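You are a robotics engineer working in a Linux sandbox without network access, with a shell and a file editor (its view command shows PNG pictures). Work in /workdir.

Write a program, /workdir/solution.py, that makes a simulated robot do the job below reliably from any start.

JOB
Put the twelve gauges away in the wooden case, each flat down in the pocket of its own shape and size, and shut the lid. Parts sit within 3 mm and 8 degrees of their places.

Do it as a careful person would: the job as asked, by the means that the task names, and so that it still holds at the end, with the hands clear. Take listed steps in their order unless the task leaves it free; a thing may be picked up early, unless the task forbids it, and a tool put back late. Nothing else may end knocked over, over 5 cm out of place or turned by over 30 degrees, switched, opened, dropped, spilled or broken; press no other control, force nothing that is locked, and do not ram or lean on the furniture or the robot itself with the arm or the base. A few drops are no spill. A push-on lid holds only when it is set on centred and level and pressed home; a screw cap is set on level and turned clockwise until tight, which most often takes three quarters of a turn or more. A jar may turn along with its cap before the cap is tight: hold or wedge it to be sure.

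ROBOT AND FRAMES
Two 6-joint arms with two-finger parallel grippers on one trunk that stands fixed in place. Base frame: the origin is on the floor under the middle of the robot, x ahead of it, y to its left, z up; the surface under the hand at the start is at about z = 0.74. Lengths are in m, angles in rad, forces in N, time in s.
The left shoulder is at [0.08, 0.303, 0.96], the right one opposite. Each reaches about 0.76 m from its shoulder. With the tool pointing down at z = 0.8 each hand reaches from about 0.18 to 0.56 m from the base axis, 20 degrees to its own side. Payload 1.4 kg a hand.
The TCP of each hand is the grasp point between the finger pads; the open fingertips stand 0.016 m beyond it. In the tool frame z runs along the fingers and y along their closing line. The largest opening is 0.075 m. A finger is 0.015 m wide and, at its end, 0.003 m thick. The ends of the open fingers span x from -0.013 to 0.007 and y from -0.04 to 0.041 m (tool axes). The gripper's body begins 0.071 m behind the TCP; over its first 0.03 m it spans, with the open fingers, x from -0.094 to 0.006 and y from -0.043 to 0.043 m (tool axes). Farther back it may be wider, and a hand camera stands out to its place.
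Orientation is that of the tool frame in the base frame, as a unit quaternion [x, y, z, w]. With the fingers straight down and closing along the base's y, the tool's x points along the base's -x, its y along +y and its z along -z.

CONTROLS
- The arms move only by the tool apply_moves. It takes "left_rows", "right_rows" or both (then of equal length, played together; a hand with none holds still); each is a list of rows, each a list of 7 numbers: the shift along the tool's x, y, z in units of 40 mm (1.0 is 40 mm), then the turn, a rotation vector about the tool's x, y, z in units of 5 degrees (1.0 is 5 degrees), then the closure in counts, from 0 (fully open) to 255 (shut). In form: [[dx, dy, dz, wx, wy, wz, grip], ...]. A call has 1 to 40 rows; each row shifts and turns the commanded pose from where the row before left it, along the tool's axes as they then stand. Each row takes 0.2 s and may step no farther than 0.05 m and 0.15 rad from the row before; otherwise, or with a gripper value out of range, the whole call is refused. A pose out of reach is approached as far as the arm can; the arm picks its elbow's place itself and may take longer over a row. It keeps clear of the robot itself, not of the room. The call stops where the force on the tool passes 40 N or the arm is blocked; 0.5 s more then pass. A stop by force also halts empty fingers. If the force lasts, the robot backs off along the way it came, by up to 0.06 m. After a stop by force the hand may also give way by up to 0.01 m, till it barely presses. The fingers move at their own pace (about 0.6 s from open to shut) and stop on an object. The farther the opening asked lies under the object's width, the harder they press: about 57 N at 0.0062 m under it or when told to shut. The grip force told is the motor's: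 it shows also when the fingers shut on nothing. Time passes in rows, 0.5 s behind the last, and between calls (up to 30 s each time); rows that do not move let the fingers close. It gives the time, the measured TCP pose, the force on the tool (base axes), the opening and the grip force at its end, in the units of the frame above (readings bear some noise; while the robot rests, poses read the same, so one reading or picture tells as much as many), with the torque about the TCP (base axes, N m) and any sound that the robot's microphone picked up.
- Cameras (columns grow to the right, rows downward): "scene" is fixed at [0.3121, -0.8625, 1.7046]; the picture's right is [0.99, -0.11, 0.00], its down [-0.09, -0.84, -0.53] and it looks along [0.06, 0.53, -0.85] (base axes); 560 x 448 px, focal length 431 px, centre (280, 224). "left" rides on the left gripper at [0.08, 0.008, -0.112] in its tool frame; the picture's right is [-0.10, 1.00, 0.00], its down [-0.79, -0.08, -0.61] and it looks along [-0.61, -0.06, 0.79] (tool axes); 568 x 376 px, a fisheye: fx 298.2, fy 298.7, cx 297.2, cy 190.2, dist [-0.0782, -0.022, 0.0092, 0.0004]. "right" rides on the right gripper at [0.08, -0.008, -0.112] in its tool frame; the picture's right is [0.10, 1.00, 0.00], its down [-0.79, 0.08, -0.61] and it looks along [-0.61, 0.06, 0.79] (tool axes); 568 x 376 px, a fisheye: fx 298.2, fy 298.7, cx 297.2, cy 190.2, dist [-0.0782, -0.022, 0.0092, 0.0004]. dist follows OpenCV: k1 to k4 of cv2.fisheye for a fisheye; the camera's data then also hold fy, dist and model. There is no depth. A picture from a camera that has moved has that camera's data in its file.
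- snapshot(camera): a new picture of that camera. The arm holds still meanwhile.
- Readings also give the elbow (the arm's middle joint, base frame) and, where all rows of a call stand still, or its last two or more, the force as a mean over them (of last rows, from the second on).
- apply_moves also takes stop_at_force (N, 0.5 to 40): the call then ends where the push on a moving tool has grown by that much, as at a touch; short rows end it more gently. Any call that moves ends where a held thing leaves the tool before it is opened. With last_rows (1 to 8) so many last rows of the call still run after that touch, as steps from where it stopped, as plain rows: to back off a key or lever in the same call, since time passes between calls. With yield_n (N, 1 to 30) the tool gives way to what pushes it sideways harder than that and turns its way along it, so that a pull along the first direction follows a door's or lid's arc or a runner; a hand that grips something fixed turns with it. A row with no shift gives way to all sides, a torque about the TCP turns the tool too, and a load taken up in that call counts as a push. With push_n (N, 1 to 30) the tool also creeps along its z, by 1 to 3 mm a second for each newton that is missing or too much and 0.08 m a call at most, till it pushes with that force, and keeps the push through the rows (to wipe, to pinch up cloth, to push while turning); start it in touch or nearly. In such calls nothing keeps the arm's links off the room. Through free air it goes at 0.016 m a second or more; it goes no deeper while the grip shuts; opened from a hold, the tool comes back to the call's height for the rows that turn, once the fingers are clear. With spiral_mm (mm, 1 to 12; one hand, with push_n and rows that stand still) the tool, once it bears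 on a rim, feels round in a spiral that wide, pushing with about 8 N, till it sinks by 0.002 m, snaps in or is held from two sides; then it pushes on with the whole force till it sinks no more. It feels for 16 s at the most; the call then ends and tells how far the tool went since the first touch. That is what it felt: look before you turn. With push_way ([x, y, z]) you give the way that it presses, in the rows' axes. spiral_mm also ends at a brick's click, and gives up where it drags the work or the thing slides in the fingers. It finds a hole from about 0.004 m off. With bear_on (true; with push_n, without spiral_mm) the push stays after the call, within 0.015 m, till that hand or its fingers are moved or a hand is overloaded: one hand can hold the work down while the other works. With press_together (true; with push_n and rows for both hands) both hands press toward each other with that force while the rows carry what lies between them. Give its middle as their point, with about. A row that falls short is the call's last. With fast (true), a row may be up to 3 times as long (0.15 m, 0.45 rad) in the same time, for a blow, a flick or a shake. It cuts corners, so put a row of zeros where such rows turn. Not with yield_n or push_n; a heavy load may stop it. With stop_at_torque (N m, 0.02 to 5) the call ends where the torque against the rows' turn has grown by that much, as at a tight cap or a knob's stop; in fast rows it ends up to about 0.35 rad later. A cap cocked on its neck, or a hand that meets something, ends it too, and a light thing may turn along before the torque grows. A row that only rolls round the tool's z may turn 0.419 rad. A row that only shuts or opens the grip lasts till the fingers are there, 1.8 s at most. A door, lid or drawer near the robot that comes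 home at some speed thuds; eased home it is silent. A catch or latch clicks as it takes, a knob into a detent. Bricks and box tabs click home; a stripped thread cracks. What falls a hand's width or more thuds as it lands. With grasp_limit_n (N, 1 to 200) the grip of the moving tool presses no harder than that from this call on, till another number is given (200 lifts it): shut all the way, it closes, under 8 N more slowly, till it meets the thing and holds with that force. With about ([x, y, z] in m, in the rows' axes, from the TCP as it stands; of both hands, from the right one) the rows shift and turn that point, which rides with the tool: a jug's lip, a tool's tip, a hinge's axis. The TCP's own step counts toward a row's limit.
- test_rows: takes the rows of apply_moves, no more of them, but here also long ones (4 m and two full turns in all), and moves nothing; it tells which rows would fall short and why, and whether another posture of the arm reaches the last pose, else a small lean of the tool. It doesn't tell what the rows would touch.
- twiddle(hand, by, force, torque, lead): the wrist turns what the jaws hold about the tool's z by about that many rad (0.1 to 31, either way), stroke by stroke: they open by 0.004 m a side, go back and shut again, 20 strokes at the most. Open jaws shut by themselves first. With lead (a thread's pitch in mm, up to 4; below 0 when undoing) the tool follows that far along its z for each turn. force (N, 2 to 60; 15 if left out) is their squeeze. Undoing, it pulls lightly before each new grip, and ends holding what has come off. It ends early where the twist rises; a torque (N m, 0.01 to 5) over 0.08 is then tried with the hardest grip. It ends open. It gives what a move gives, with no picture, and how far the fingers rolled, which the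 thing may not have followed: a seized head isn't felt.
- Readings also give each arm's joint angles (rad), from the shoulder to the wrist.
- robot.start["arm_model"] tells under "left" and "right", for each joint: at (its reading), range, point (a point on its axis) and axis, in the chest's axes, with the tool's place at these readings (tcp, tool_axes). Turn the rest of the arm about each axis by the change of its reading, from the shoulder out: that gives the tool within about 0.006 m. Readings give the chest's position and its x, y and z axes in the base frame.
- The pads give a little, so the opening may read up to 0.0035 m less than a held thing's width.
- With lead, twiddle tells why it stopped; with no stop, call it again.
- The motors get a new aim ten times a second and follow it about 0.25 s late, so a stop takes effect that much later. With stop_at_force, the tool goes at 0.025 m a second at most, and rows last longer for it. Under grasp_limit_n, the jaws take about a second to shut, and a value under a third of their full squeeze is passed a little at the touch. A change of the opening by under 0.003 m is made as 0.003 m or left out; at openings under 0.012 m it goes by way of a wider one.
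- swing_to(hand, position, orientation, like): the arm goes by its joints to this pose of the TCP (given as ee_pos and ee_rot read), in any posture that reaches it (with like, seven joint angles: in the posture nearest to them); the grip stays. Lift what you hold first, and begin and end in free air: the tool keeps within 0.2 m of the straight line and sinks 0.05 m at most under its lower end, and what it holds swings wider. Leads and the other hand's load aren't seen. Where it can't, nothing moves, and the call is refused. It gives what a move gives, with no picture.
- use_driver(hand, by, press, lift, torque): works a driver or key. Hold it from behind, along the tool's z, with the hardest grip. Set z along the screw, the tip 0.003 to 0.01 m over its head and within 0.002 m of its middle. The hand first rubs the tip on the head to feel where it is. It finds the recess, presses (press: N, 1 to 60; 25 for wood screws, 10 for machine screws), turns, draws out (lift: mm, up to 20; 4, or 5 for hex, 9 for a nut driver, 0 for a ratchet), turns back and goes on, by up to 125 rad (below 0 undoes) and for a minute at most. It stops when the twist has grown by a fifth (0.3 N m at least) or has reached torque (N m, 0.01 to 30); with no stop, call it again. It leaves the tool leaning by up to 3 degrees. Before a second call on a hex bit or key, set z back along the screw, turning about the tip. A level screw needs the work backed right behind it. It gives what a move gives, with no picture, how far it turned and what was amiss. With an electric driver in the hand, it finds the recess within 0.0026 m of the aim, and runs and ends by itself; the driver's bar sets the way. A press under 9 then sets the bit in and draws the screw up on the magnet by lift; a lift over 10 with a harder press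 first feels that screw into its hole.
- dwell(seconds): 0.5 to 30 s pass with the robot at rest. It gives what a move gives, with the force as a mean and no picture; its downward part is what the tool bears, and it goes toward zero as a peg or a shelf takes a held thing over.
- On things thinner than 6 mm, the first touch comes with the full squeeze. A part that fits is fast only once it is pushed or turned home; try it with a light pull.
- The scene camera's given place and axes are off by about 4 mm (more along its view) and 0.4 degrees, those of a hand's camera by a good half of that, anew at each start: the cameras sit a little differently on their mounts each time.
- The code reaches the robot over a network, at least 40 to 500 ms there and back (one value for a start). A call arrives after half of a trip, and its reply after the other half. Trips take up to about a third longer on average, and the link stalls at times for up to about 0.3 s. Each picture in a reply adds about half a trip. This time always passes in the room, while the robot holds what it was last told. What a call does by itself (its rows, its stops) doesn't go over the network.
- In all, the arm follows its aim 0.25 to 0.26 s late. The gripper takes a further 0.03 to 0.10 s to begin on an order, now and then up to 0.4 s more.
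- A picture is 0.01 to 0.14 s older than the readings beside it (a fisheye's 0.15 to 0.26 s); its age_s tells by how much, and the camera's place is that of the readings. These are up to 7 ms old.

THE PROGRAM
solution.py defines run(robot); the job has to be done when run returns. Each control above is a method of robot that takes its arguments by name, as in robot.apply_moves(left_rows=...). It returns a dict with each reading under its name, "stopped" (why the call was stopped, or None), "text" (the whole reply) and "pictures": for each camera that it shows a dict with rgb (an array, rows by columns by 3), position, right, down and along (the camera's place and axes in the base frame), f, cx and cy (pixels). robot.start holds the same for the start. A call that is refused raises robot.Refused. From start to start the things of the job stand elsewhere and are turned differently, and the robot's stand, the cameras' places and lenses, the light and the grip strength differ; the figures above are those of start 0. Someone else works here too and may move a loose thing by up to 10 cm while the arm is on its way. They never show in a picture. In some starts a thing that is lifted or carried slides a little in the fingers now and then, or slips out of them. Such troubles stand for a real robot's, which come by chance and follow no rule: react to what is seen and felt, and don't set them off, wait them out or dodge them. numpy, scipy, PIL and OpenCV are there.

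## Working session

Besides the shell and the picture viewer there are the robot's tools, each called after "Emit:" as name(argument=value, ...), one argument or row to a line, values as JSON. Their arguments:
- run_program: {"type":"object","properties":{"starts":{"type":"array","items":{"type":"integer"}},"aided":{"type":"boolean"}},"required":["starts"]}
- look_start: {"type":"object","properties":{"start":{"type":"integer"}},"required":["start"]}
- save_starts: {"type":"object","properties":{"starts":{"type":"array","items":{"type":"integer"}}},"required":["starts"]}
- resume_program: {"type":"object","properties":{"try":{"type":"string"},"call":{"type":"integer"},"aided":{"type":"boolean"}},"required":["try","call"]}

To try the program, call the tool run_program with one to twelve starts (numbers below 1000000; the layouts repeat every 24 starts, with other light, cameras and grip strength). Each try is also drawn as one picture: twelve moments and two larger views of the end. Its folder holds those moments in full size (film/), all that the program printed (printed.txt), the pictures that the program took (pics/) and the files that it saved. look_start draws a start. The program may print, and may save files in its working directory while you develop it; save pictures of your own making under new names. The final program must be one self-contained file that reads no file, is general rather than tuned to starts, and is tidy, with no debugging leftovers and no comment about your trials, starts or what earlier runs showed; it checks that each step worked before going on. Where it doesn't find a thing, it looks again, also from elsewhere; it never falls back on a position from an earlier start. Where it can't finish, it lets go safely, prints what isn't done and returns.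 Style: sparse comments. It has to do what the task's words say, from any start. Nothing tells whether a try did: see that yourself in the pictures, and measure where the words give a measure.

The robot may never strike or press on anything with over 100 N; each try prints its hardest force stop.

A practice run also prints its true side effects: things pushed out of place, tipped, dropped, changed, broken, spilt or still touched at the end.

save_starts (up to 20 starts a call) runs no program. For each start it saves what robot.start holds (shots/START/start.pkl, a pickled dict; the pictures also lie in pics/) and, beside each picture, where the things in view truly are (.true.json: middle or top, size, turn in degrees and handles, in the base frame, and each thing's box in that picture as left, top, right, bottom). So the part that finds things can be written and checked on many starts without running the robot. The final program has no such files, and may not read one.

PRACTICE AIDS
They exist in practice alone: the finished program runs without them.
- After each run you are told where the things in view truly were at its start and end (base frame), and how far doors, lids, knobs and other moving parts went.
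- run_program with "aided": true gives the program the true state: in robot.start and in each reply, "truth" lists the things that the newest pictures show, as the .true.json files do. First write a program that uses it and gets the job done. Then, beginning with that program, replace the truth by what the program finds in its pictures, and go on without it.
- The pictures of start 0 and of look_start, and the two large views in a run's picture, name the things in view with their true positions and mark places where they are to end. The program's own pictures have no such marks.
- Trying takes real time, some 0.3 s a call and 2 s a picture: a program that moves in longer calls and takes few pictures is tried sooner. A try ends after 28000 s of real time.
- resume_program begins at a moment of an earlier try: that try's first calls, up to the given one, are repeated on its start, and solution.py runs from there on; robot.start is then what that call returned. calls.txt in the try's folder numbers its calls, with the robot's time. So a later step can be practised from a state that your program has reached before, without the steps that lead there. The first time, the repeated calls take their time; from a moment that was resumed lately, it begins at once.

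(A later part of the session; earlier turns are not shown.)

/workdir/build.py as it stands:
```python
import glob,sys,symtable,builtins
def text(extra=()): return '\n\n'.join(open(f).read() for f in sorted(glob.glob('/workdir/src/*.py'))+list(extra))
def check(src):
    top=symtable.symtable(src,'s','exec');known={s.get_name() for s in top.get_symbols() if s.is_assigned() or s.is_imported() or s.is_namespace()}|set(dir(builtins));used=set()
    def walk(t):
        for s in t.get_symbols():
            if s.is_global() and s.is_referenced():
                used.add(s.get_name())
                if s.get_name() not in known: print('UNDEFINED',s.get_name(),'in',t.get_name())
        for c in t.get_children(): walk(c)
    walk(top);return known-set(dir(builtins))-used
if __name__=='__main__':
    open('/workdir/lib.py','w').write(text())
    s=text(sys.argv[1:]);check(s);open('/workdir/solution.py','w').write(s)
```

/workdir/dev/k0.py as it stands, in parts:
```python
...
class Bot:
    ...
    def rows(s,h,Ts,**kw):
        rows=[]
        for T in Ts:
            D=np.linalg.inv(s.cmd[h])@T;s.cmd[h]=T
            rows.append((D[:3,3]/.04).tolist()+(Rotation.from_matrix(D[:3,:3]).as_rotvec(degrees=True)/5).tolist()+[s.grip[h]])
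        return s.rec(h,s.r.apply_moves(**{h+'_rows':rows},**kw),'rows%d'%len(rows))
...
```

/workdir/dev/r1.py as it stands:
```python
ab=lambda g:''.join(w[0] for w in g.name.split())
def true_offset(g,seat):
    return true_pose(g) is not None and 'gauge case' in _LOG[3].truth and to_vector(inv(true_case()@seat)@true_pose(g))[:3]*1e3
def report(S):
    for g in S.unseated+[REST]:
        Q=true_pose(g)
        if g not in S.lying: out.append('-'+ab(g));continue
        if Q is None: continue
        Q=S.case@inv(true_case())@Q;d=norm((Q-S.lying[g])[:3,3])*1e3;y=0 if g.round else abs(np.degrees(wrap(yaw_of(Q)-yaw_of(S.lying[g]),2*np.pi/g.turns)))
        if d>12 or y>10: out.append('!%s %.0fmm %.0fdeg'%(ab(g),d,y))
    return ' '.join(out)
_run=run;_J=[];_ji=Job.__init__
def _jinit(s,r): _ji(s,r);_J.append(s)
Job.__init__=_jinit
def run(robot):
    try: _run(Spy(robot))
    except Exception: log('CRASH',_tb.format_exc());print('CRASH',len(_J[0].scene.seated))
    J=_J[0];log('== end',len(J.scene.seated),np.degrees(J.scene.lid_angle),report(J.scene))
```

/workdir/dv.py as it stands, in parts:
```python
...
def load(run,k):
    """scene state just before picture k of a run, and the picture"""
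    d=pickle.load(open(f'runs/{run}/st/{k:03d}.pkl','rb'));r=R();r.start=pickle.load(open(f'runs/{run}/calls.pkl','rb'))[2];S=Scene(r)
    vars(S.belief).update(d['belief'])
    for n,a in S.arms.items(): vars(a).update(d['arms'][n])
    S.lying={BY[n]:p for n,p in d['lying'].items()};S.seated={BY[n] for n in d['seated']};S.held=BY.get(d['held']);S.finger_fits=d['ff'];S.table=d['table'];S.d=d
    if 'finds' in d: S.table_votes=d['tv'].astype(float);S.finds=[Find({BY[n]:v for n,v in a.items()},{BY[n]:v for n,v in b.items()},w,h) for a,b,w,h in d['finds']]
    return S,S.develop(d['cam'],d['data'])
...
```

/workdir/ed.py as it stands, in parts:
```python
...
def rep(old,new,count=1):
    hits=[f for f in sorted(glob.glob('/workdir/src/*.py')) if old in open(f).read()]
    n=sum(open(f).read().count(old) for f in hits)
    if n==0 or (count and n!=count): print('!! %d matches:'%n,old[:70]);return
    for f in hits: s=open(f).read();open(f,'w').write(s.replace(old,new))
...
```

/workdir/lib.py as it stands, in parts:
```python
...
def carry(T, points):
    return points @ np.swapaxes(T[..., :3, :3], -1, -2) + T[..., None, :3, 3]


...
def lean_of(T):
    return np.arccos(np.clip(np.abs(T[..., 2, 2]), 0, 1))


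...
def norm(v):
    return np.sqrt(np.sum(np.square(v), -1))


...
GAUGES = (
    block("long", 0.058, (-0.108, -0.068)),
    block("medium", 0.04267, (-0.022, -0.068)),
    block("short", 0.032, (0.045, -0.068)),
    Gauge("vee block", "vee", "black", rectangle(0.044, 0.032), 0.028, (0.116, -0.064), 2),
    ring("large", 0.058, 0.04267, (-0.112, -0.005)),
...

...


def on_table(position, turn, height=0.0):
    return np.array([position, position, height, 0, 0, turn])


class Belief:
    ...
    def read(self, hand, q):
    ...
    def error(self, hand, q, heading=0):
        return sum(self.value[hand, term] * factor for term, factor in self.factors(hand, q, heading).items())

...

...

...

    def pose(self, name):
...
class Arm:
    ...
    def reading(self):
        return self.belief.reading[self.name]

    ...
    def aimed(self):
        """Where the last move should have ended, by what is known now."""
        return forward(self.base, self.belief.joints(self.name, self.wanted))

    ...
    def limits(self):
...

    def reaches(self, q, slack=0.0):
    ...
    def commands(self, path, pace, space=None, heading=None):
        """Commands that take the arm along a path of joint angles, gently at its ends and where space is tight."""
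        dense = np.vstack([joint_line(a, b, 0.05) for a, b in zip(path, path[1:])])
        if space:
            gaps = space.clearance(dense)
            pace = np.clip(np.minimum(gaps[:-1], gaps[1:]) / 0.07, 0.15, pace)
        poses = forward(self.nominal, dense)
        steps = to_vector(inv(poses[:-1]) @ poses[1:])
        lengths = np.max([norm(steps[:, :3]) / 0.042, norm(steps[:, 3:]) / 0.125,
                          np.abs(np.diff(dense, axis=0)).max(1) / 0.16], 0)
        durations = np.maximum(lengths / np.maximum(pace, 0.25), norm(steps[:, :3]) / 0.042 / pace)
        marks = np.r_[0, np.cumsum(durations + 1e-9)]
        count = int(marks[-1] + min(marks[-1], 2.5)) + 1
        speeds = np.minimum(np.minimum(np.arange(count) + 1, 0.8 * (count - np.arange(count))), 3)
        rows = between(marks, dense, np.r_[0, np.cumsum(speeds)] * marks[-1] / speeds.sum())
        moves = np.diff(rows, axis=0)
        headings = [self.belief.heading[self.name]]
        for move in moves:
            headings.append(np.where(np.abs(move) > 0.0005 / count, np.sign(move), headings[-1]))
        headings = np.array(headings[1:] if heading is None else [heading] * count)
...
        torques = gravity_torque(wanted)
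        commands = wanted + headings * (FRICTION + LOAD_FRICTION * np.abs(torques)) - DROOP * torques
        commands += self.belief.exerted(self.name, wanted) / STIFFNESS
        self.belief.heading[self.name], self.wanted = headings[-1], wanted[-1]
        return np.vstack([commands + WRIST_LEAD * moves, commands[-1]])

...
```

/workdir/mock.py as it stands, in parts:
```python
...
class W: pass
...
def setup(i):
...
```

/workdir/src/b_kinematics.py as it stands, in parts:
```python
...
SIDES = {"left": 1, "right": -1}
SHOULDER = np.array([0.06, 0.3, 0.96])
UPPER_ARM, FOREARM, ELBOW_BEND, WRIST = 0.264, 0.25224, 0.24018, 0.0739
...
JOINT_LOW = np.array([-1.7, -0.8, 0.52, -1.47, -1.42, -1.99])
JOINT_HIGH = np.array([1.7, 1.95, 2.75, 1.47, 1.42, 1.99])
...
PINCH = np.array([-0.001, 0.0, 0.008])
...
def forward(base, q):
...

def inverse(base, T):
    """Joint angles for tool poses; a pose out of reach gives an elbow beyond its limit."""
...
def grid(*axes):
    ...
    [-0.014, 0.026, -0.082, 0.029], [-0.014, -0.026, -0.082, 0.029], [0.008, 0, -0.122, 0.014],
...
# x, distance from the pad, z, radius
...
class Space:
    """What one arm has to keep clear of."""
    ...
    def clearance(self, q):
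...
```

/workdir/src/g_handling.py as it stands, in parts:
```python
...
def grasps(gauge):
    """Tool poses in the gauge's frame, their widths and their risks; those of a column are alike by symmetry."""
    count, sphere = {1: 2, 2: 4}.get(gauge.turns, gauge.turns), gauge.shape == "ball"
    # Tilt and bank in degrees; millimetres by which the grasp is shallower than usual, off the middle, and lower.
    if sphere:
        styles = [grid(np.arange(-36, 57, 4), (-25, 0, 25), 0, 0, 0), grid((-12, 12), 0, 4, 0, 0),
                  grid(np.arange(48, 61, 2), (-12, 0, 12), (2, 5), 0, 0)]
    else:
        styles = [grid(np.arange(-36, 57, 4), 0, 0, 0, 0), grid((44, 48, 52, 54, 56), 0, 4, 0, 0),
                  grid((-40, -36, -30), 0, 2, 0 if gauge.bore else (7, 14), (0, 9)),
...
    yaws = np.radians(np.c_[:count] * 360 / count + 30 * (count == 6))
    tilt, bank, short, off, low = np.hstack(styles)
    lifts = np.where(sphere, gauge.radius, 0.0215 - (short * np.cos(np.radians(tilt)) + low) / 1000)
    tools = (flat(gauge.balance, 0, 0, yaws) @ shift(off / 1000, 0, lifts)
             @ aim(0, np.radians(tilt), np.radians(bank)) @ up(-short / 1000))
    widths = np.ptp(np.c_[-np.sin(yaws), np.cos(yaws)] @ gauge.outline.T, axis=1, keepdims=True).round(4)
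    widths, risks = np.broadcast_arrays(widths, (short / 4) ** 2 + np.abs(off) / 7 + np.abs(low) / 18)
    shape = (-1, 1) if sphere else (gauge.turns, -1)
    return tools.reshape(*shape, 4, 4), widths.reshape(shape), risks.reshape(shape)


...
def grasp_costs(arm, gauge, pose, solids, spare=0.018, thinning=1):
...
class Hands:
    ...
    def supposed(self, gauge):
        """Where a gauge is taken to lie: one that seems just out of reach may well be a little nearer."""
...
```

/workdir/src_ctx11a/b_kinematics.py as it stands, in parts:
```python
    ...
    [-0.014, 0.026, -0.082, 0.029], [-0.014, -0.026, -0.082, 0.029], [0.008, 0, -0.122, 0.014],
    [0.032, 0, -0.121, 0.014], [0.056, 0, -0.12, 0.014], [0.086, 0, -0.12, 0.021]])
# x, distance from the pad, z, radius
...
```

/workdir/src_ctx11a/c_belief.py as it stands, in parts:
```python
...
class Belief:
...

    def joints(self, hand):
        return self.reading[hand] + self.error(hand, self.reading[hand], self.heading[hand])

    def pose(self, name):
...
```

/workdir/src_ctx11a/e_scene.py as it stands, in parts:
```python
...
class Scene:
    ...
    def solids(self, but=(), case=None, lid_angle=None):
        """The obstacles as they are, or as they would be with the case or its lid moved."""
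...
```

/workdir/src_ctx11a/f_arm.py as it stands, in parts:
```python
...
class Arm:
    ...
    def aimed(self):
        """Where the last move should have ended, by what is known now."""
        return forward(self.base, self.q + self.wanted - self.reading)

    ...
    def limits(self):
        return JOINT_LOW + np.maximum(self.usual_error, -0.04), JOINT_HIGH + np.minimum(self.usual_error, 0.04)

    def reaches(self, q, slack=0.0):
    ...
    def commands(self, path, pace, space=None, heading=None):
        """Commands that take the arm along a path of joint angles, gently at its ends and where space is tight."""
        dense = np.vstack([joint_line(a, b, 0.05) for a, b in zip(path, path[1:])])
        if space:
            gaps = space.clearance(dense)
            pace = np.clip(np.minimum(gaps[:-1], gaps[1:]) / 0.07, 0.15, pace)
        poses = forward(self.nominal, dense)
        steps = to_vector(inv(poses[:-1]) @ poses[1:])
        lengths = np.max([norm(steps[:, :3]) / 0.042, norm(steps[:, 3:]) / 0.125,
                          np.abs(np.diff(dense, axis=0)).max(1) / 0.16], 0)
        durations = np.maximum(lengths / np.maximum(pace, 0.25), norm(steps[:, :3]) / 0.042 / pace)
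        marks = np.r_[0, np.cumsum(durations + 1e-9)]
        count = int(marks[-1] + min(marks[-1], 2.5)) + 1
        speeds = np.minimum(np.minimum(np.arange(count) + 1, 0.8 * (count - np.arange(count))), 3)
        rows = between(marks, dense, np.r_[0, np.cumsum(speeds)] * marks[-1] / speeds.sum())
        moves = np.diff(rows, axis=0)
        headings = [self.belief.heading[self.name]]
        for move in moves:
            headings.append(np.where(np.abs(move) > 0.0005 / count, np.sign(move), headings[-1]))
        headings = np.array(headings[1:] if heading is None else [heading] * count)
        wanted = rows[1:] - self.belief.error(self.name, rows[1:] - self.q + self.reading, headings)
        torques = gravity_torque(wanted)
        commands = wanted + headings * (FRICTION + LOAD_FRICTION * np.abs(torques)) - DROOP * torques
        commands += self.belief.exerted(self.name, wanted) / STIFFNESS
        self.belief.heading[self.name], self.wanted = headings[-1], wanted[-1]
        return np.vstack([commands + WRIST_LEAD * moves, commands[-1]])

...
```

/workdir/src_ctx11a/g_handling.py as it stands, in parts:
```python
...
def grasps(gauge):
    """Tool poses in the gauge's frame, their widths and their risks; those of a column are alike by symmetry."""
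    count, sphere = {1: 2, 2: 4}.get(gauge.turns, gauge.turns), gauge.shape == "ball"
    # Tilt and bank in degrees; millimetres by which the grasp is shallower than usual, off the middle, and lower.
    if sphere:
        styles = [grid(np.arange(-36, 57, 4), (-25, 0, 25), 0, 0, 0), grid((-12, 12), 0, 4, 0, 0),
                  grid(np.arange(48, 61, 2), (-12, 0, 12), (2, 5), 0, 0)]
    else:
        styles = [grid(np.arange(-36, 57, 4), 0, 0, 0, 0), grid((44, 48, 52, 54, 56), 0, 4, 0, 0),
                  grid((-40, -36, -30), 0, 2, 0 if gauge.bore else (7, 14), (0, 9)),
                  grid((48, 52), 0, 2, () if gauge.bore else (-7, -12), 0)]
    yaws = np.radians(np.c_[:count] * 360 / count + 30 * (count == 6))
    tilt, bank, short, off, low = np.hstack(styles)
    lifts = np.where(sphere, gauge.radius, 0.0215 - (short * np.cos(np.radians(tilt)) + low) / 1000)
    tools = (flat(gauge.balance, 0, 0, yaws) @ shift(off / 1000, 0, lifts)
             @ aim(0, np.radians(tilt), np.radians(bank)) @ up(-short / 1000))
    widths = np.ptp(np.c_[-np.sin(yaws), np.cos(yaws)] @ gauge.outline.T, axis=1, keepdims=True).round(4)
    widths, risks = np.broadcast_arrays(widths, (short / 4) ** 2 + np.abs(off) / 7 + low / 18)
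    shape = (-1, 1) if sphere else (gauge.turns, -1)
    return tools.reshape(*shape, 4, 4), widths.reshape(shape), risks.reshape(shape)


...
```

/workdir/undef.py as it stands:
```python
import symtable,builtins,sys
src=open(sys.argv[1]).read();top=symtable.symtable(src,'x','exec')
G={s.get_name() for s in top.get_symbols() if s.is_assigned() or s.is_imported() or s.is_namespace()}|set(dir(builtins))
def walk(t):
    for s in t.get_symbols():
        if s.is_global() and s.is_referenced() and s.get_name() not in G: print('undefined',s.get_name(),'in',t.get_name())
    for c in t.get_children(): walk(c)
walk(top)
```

View /workdir/v/m.png

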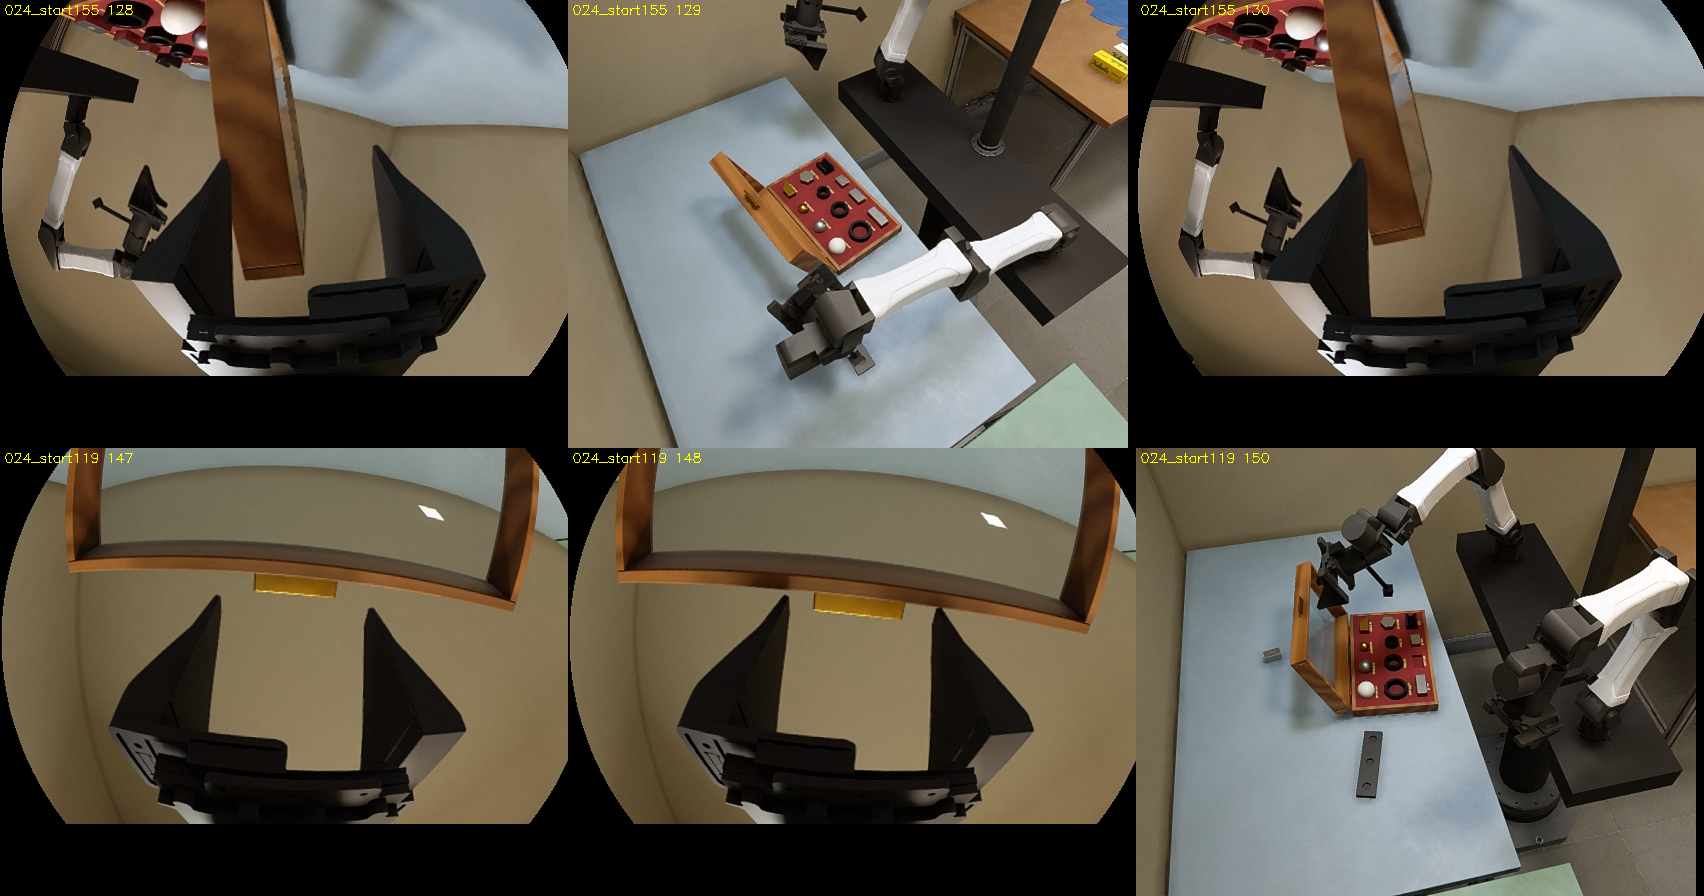

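```bash
cd /workdir && python3 - <<'E'
from ed import *
rep("""def on_table(position, turn, height=0.0):""",'''def flexed(q, bend):
    """The same posture with another bend of the elbow: the wrist keeps its bearing and the tool its attitude."""
    return q + np.multiply.outer(bend + ELBOW_BEND - q[..., 2], [0, -0.49, 1, -0.51, 0, 0])


def on_table(position, turn, height=0.0):''')
rep('''    def joints(self, hand):
        return self.reading[hand] + self.error(hand, self.reading[hand], self.heading[hand])
''','''    def crook(self, hand, swing):
        """The joints stand in for the shift of the base, which leaves a nearly straight elbow more bent than read."""
        off = self.value[hand, "base"][:3, 3] - SHOULDER * [1, SIDES[hand], 1]
        return 6.2 * np.abs(off[0] * np.cos(swing) + off[1] * np.sin(swing))

    def joints(self, hand, reading=None):
        q = self.reading[hand] if reading is None else reading
        q = q + self.error(hand, q, self.heading[hand])
        bend = q[2] - ELBOW_BEND
        return flexed(q, np.hypot(bend, self.crook(hand, q[0]) / max(bend, 0.25)))

    def readings(self, hand, q, heading):
        """What the joints will read when they truly stand at these angles."""
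        crook = self.crook(hand, q[:, 0])
        half = np.maximum((q[:, 2] - ELBOW_BEND) ** 2 / 2, crook)
        q = flexed(q, np.sqrt(half + np.sqrt(half ** 2 - crook ** 2)))
        return q - self.error(hand, q - self.value[hand, "offset"], heading)
''')
rep("forward(self.base, self.q + self.wanted - self.reading)","forward(self.base, self.belief.joints(self.name, self.wanted))")
rep("wanted = rows[1:] - self.belief.error(self.name, rows[1:] - self.q + self.reading, headings)","wanted = self.belief.readings(self.name, rows[1:], headings)")
rep("""        return JOINT_LOW + np.maximum(self.usual_error, -0.04), JOINT_HIGH + np.minimum(self.usual_error, 0.04)
""","""        low = JOINT_LOW + np.maximum(self.usual_error, -0.04)
        low[2] = ELBOW_BEND + np.sqrt((low[2] - ELBOW_BEND) ** 2 + 2 * self.belief.crook(self.name, 0))
        return low, JOINT_HIGH + np.minimum(self.usual_error, 0.04)
""")
rep("""[0.032, 0, -0.121, 0.014], [0.056, 0, -0.12, 0.014], [0.086, 0, -0.12, 0.021]])""","""[0.032, 0, -0.121, 0.014], [0.056, 0, -0.12, 0.014], [0.08, 0, -0.112, 0.015], [0.086, 0, -0.128, 0.02]])""")
rep("""                  grid((48, 52), 0, 2, () if gauge.bore else (-7, -12), 0)]""","""                  grid((48, 52, 56), 0, 2, () if gauge.bore else (-7, -12), 0),
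                  grid(58, 0, 2, () if gauge.bore else (-9, -12, -15), -3)]""")
rep("np.abs(off) / 7 + low / 18)","np.abs(off) / 7 + np.abs(low) / 18)")
E
grep -n "\.wanted\|\.reading" src/h_case.py src/g_handling.py src/e_scene.py | cut -c1-150
cat > t91.py <<'E'
import sys
exec(open('mock.py').read().split("if __name__")[0])
np.set_printoptions(formatter={"float":lambda x:"%.1f"%x})
for i,name,run,k in ((23,'medium gauge block','024_start119',17),(23,'medium gauge block','024_start167',17),(23,'large ring gauge','024_start167',17),(23,'medium master sphere','024_start167',90),(15,'medium master sphere','024_start159',36),(11,'medium master sphere','024_start155',118),(0,'small master sphere','024_start144',109),(0,'large master sphere','024_start144',109)):
        J=setup(i);S=J.scene;b=pickle.load(open(f'runs/{run}/st/{k:03d}.pkl','rb'))['belief'];vars(S.belief).update(b)
        g=[g for g in GAUGES if g.name==name][0];S.table=np.array([[-.2,-1],[1.2,-1],[1.2,1],[-.2,1]]);S.lying[g]=W.true[g]
        p=J.hands.supposed(g);print(i,name,'nudge',norm((p-W.true[g])[:3,3])*1e3,'lid %.2f'%S.lid_angle)
        for so in (S.solids([g])[3:],S.solids([g])):
          for a in J.hands.arms:
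            c=grasp_costs(a,g,p,so);T=grasps(g)[0]
            for n in np.argsort(c.ravel())[:3]:
                if c.ravel()[n]<99: t=p@T.reshape(-1,4,4)[n];q=inverse(a.base,t);print('    ',len(so),a.name,'%.1f'%c.ravel()[n],'lean %.0f'%np.degrees(lean_of(t)),'pinch',(carry(t,PINCH[None])[0]-p[:3,3])*1e3,'elbow %.2f low %.2f'%(q[2],a.limits[0][2]),'gap',Space(a,so,.04).clearance(q[None])*1e3)
E
python3 t91.py
```

```text
src/e_scene.py:42:            self.mounts[name] = inv(forward(arm.nominal, arm.reading)) @ camera_pose(pictures[name])
23 medium gauge block nudge 0.0 lid -0.00
     1 right 9.1 lean 58 pinch [-13.5 -2.4 24.5] elbow 0.86 low 0.84 gap [2.8]
     1 right 9.2 lean 58 pinch [-16.4 -2.9 24.5] elbow 0.90 low 0.84 gap [2.8]
     4 right 9.1 lean 58 pinch [-13.5 -2.4 24.5] elbow 0.86 low 0.84 gap [2.8]
     4 right 9.2 lean 58 pinch [-16.4 -2.9 24.5] elbow 0.90 low 0.84 gap [2.8]
23 medium gauge block nudge 0.0 lid -0.01
     1 right 9.4 lean 58 pinch [-16.4 -2.9 24.5] elbow 0.89 low 0.85 gap [2.8]
     4 right 9.4 lean 58 pinch [-16.4 -2.9 24.5] elbow 0.89 low 0.85 gap [2.8]
23 large ring gauge nudge 0.0 lid -0.01
     1 right 2.0 lean 32 pinch [0.0 0.0 21.5] elbow 0.94 low 0.85 gap [12.6]
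     1 right 2.1 lean 36 pinch [0.0 0.0 21.5] elbow 1.10 low 0.85 gap [12.6]
     1 right 2.1 lean 36 pinch [0.0 0.0 21.5] elbow 1.09 low 0.85 gap [12.6]
     4 right 2.0 lean 32 pinch [0.0 0.0 21.5] elbow 0.94 low 0.85 gap [12.6]
     4 right 2.1 lean 36 pinch [0.0 0.0 21.5] elbow 1.10 low 0.85 gap [12.6]
     4 right 2.1 lean 36 pinch [0.0 0.0 21.5] elbow 1.09 low 0.85 gap [12.6]
23 medium master sphere nudge 0.0 lid 1.95
     1 left 2.7 lean 52 pinch [0.0 0.0 17.5] elbow 0.95 low 0.73 gap [8.4]
     1 left 2.8 lean 50 pinch [-1.5 0.4 18.8] elbow 0.89 low 0.73 gap [9.6]
     1 left 2.8 lean 52 pinch [0.0 0.0 17.5] elbow 0.90 low 0.73 gap [8.4]
     4 left 2.7 lean 52 pinch [0.0 0.0 17.5] elbow 0.95 low 0.73 gap [8.4]
     4 left 2.8 lean 50 pinch [-1.5 0.4 18.8] elbow 0.89 low 0.73 gap [9.6]
     4 left 2.8 lean 52 pinch [0.0 0.0 17.5] elbow 0.90 low 0.73 gap [8.4]
15 medium master sphere nudge 0.0 lid 1.95
     1 left 6.3 lean 57 pinch [-4.1 0.6 20.2] elbow 0.80 low 0.78 gap [3.6]
     1 left 6.5 lean 57 pinch [-4.2 0.5 20.2] elbow 0.78 low 0.78 gap [3.6]
     1 left 6.6 lean 57 pinch [-3.9 1.6 20.2] elbow 0.78 low 0.78 gap [3.6]
     4 left 6.3 lean 57 pinch [-4.1 0.6 20.2] elbow 0.80 low 0.78 gap [3.6]
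     4 left 6.5 lean 57 pinch [-4.2 0.5 20.2] elbow 0.78 low 0.78 gap [3.6]
     4 left 6.6 lean 57 pinch [-3.9 1.6 20.2] elbow 0.78 low 0.78 gap [3.6]
11 medium master sphere nudge 0.0 lid 1.97
     1 left 1.4 lean 32 pinch [0.0 0.0 17.5] elbow 0.92 low 0.76 gap [8.1]
     1 left 1.5 lean 32 pinch [0.0 0.0 17.5] elbow 0.90 low 0.76 gap [8.1]
     1 left 1.5 lean 36 pinch [0.0 0.0 17.5] elbow 1.09 low 0.76 gap [8.1]
     1 right 2.0 lean 40 pinch [0.0 0.0 17.5] elbow 0.85 low 0.74 gap [8.1]
     1 right 2.1 lean 44 pinch [0.0 0.0 17.5] elbow 1.02 low 0.74 gap [8.2]
     1 right 2.1 lean 44 pinch [0.0 0.0 17.5] elbow 0.99 low 0.74 gap [8.2]
     4 left 3.7 lean 49 pinch [-0.5 1.4 18.8] elbow 1.01 low 0.76 gap [5.3]
     4 left 4.0 lean 51 pinch [-0.5 1.5 18.8] elbow 1.08 low 0.76 gap [5.3]
     4 left 4.3 lean 53 pinch [-0.6 1.5 18.7] elbow 1.14 low 0.76 gap [5.3]
0 small master sphere nudge 0.0 lid 1.95
     1 right 3.1 lean 50 pinch [-1.5 -0.4 15.3] elbow 0.80 low 0.67 gap [6.6]
     1 right 3.2 lean 52 pinch [0.0 0.0 14.0] elbow 0.87 low 0.67 gap [5.4]
     1 right 3.2 lean 52 pinch [-1.5 -0.4 15.2] elbow 0.89 low 0.67 gap [6.6]
     4 right 3.1 lean 50 pinch [-1.5 -0.4 15.3] elbow 0.80 low 0.67 gap [6.6]
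     4 right 3.2 lean 52 pinch [0.0 0.0 14.0] elbow 0.87 low 0.67 gap [5.4]
     4 right 3.2 lean 52 pinch [-1.5 -0.4 15.2] elbow 0.89 low 0.67 gap [6.6]
0 large master sphere nudge 0.0 lid 1.95
     1 left 4.1 lean 57 pinch [-1.5 0.7 22.4] elbow 0.79 low 0.74 gap [5.9]
     1 left 4.3 lean 57 pinch [-1.3 1.0 22.4] elbow 0.77 low 0.74 gap [5.9]
     1 left 4.3 lean 57 pinch [-1.6 0.6 22.4] elbow 0.77 low 0.74 gap [5.9]
     1 right 3.9 lean 57 pinch [-1.5 -0.7 22.4] elbow 0.77 low 0.67 gap [5.9]
     1 right 4.0 lean 57 pinch [-1.6 -0.6 22.4] elbow 0.76 low 0.67 gap [5.9]
     1 right 4.0 lean 57 pinch [-1.3 -1.0 22.4] elbow 0.75 low 0.67 gap [5.9]
     4 left 4.1 lean 57 pinch [-1.5 0.7 22.4] elbow 0.79 low 0.74 gap [5.9]
     4 left 4.3 lean 57 pinch [-1.3 1.0 22.4] elbow 0.77 low 0.74 gap [5.9]
     4 left 4.3 lean 57 pinch [-1.6 0.6 22.4] elbow 0.77 low 0.74 gap [5.9]
     4 right 3.9 lean 57 pinch [-1.5 -0.7 22.4] elbow 0.77 low 0.67 gap [5.9]
     4 right 4.0 lean 57 pinch [-1.6 -0.6 22.4] elbow 0.76 low 0.67 gap [5.9]
     4 right 4.0 lean 57 pinch [-1.3 -1.0 22.4] elbow 0.75 low 0.67 gap [5.9]
```

```bash
cd /workdir && (timeout 560 python3 mock.py 23 15 14 11 0 21 22 2>&1 | tail -20); grep "==" runs/mock_23/log.txt | head -8 | cut -c1-140; python3 build.py dev/hook.py dev/r1.py; python3 undef.py solution.py
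```

```text
23 seated 12 lid 0 off 24 t 808 pics 91 cpu 60 moves 13 lid 5 slide 1 troubles 0 
15 seated 12 lid 0 off 5 t 704 pics 80 cpu 38 moves 14 lid 1 slide 2 troubles 0 
14 seated 12 lid 0 off 0 t 1117 pics 125 cpu 74 moves 19 lid 6 slide 0 troubles 0 
11 seated 12 lid 0 off 0 t 818 pics 90 cpu 58 moves 13 lid 6 slide 0 troubles 0 
 0 seated 12 lid 0 off 0 t 686 pics 76 cpu 37 moves 14 lid 2 slide 0 troubles 0 
21 seated 12 lid 0 off 5 t 895 pics 98 cpu 111 moves 15 lid 4 slide 2 troubles 0 
22 seated 12 lid 0 off 1 t 1174 pics 131 cpu 173 moves 18 lid 8 slide 2 troubles 0 
  23.5 == prepare [-0 -20 0] cpu 12
  23.5 == slide right [-22 -93 -2] 6 2 expect [-0 -20 0] goal [-0 -20 0]
  49.1 == lid right [112 46] 0.05 [-0 -224 14]
  84.9 == lid right [46 0] 0.05 [0 -229 16]
 123.9 == medium gauge block right tilt 52 cost 13.1 [320 -480] cpu 24
 162.9 == lid right [0 112] 0.05 [-0 -229 16]
 201.7 == large ring gauge right tilt -24 cost 4.0 None cpu 38
 251.8 == angle gauge right tilt -20 cost 2.5 None cpu 39
```

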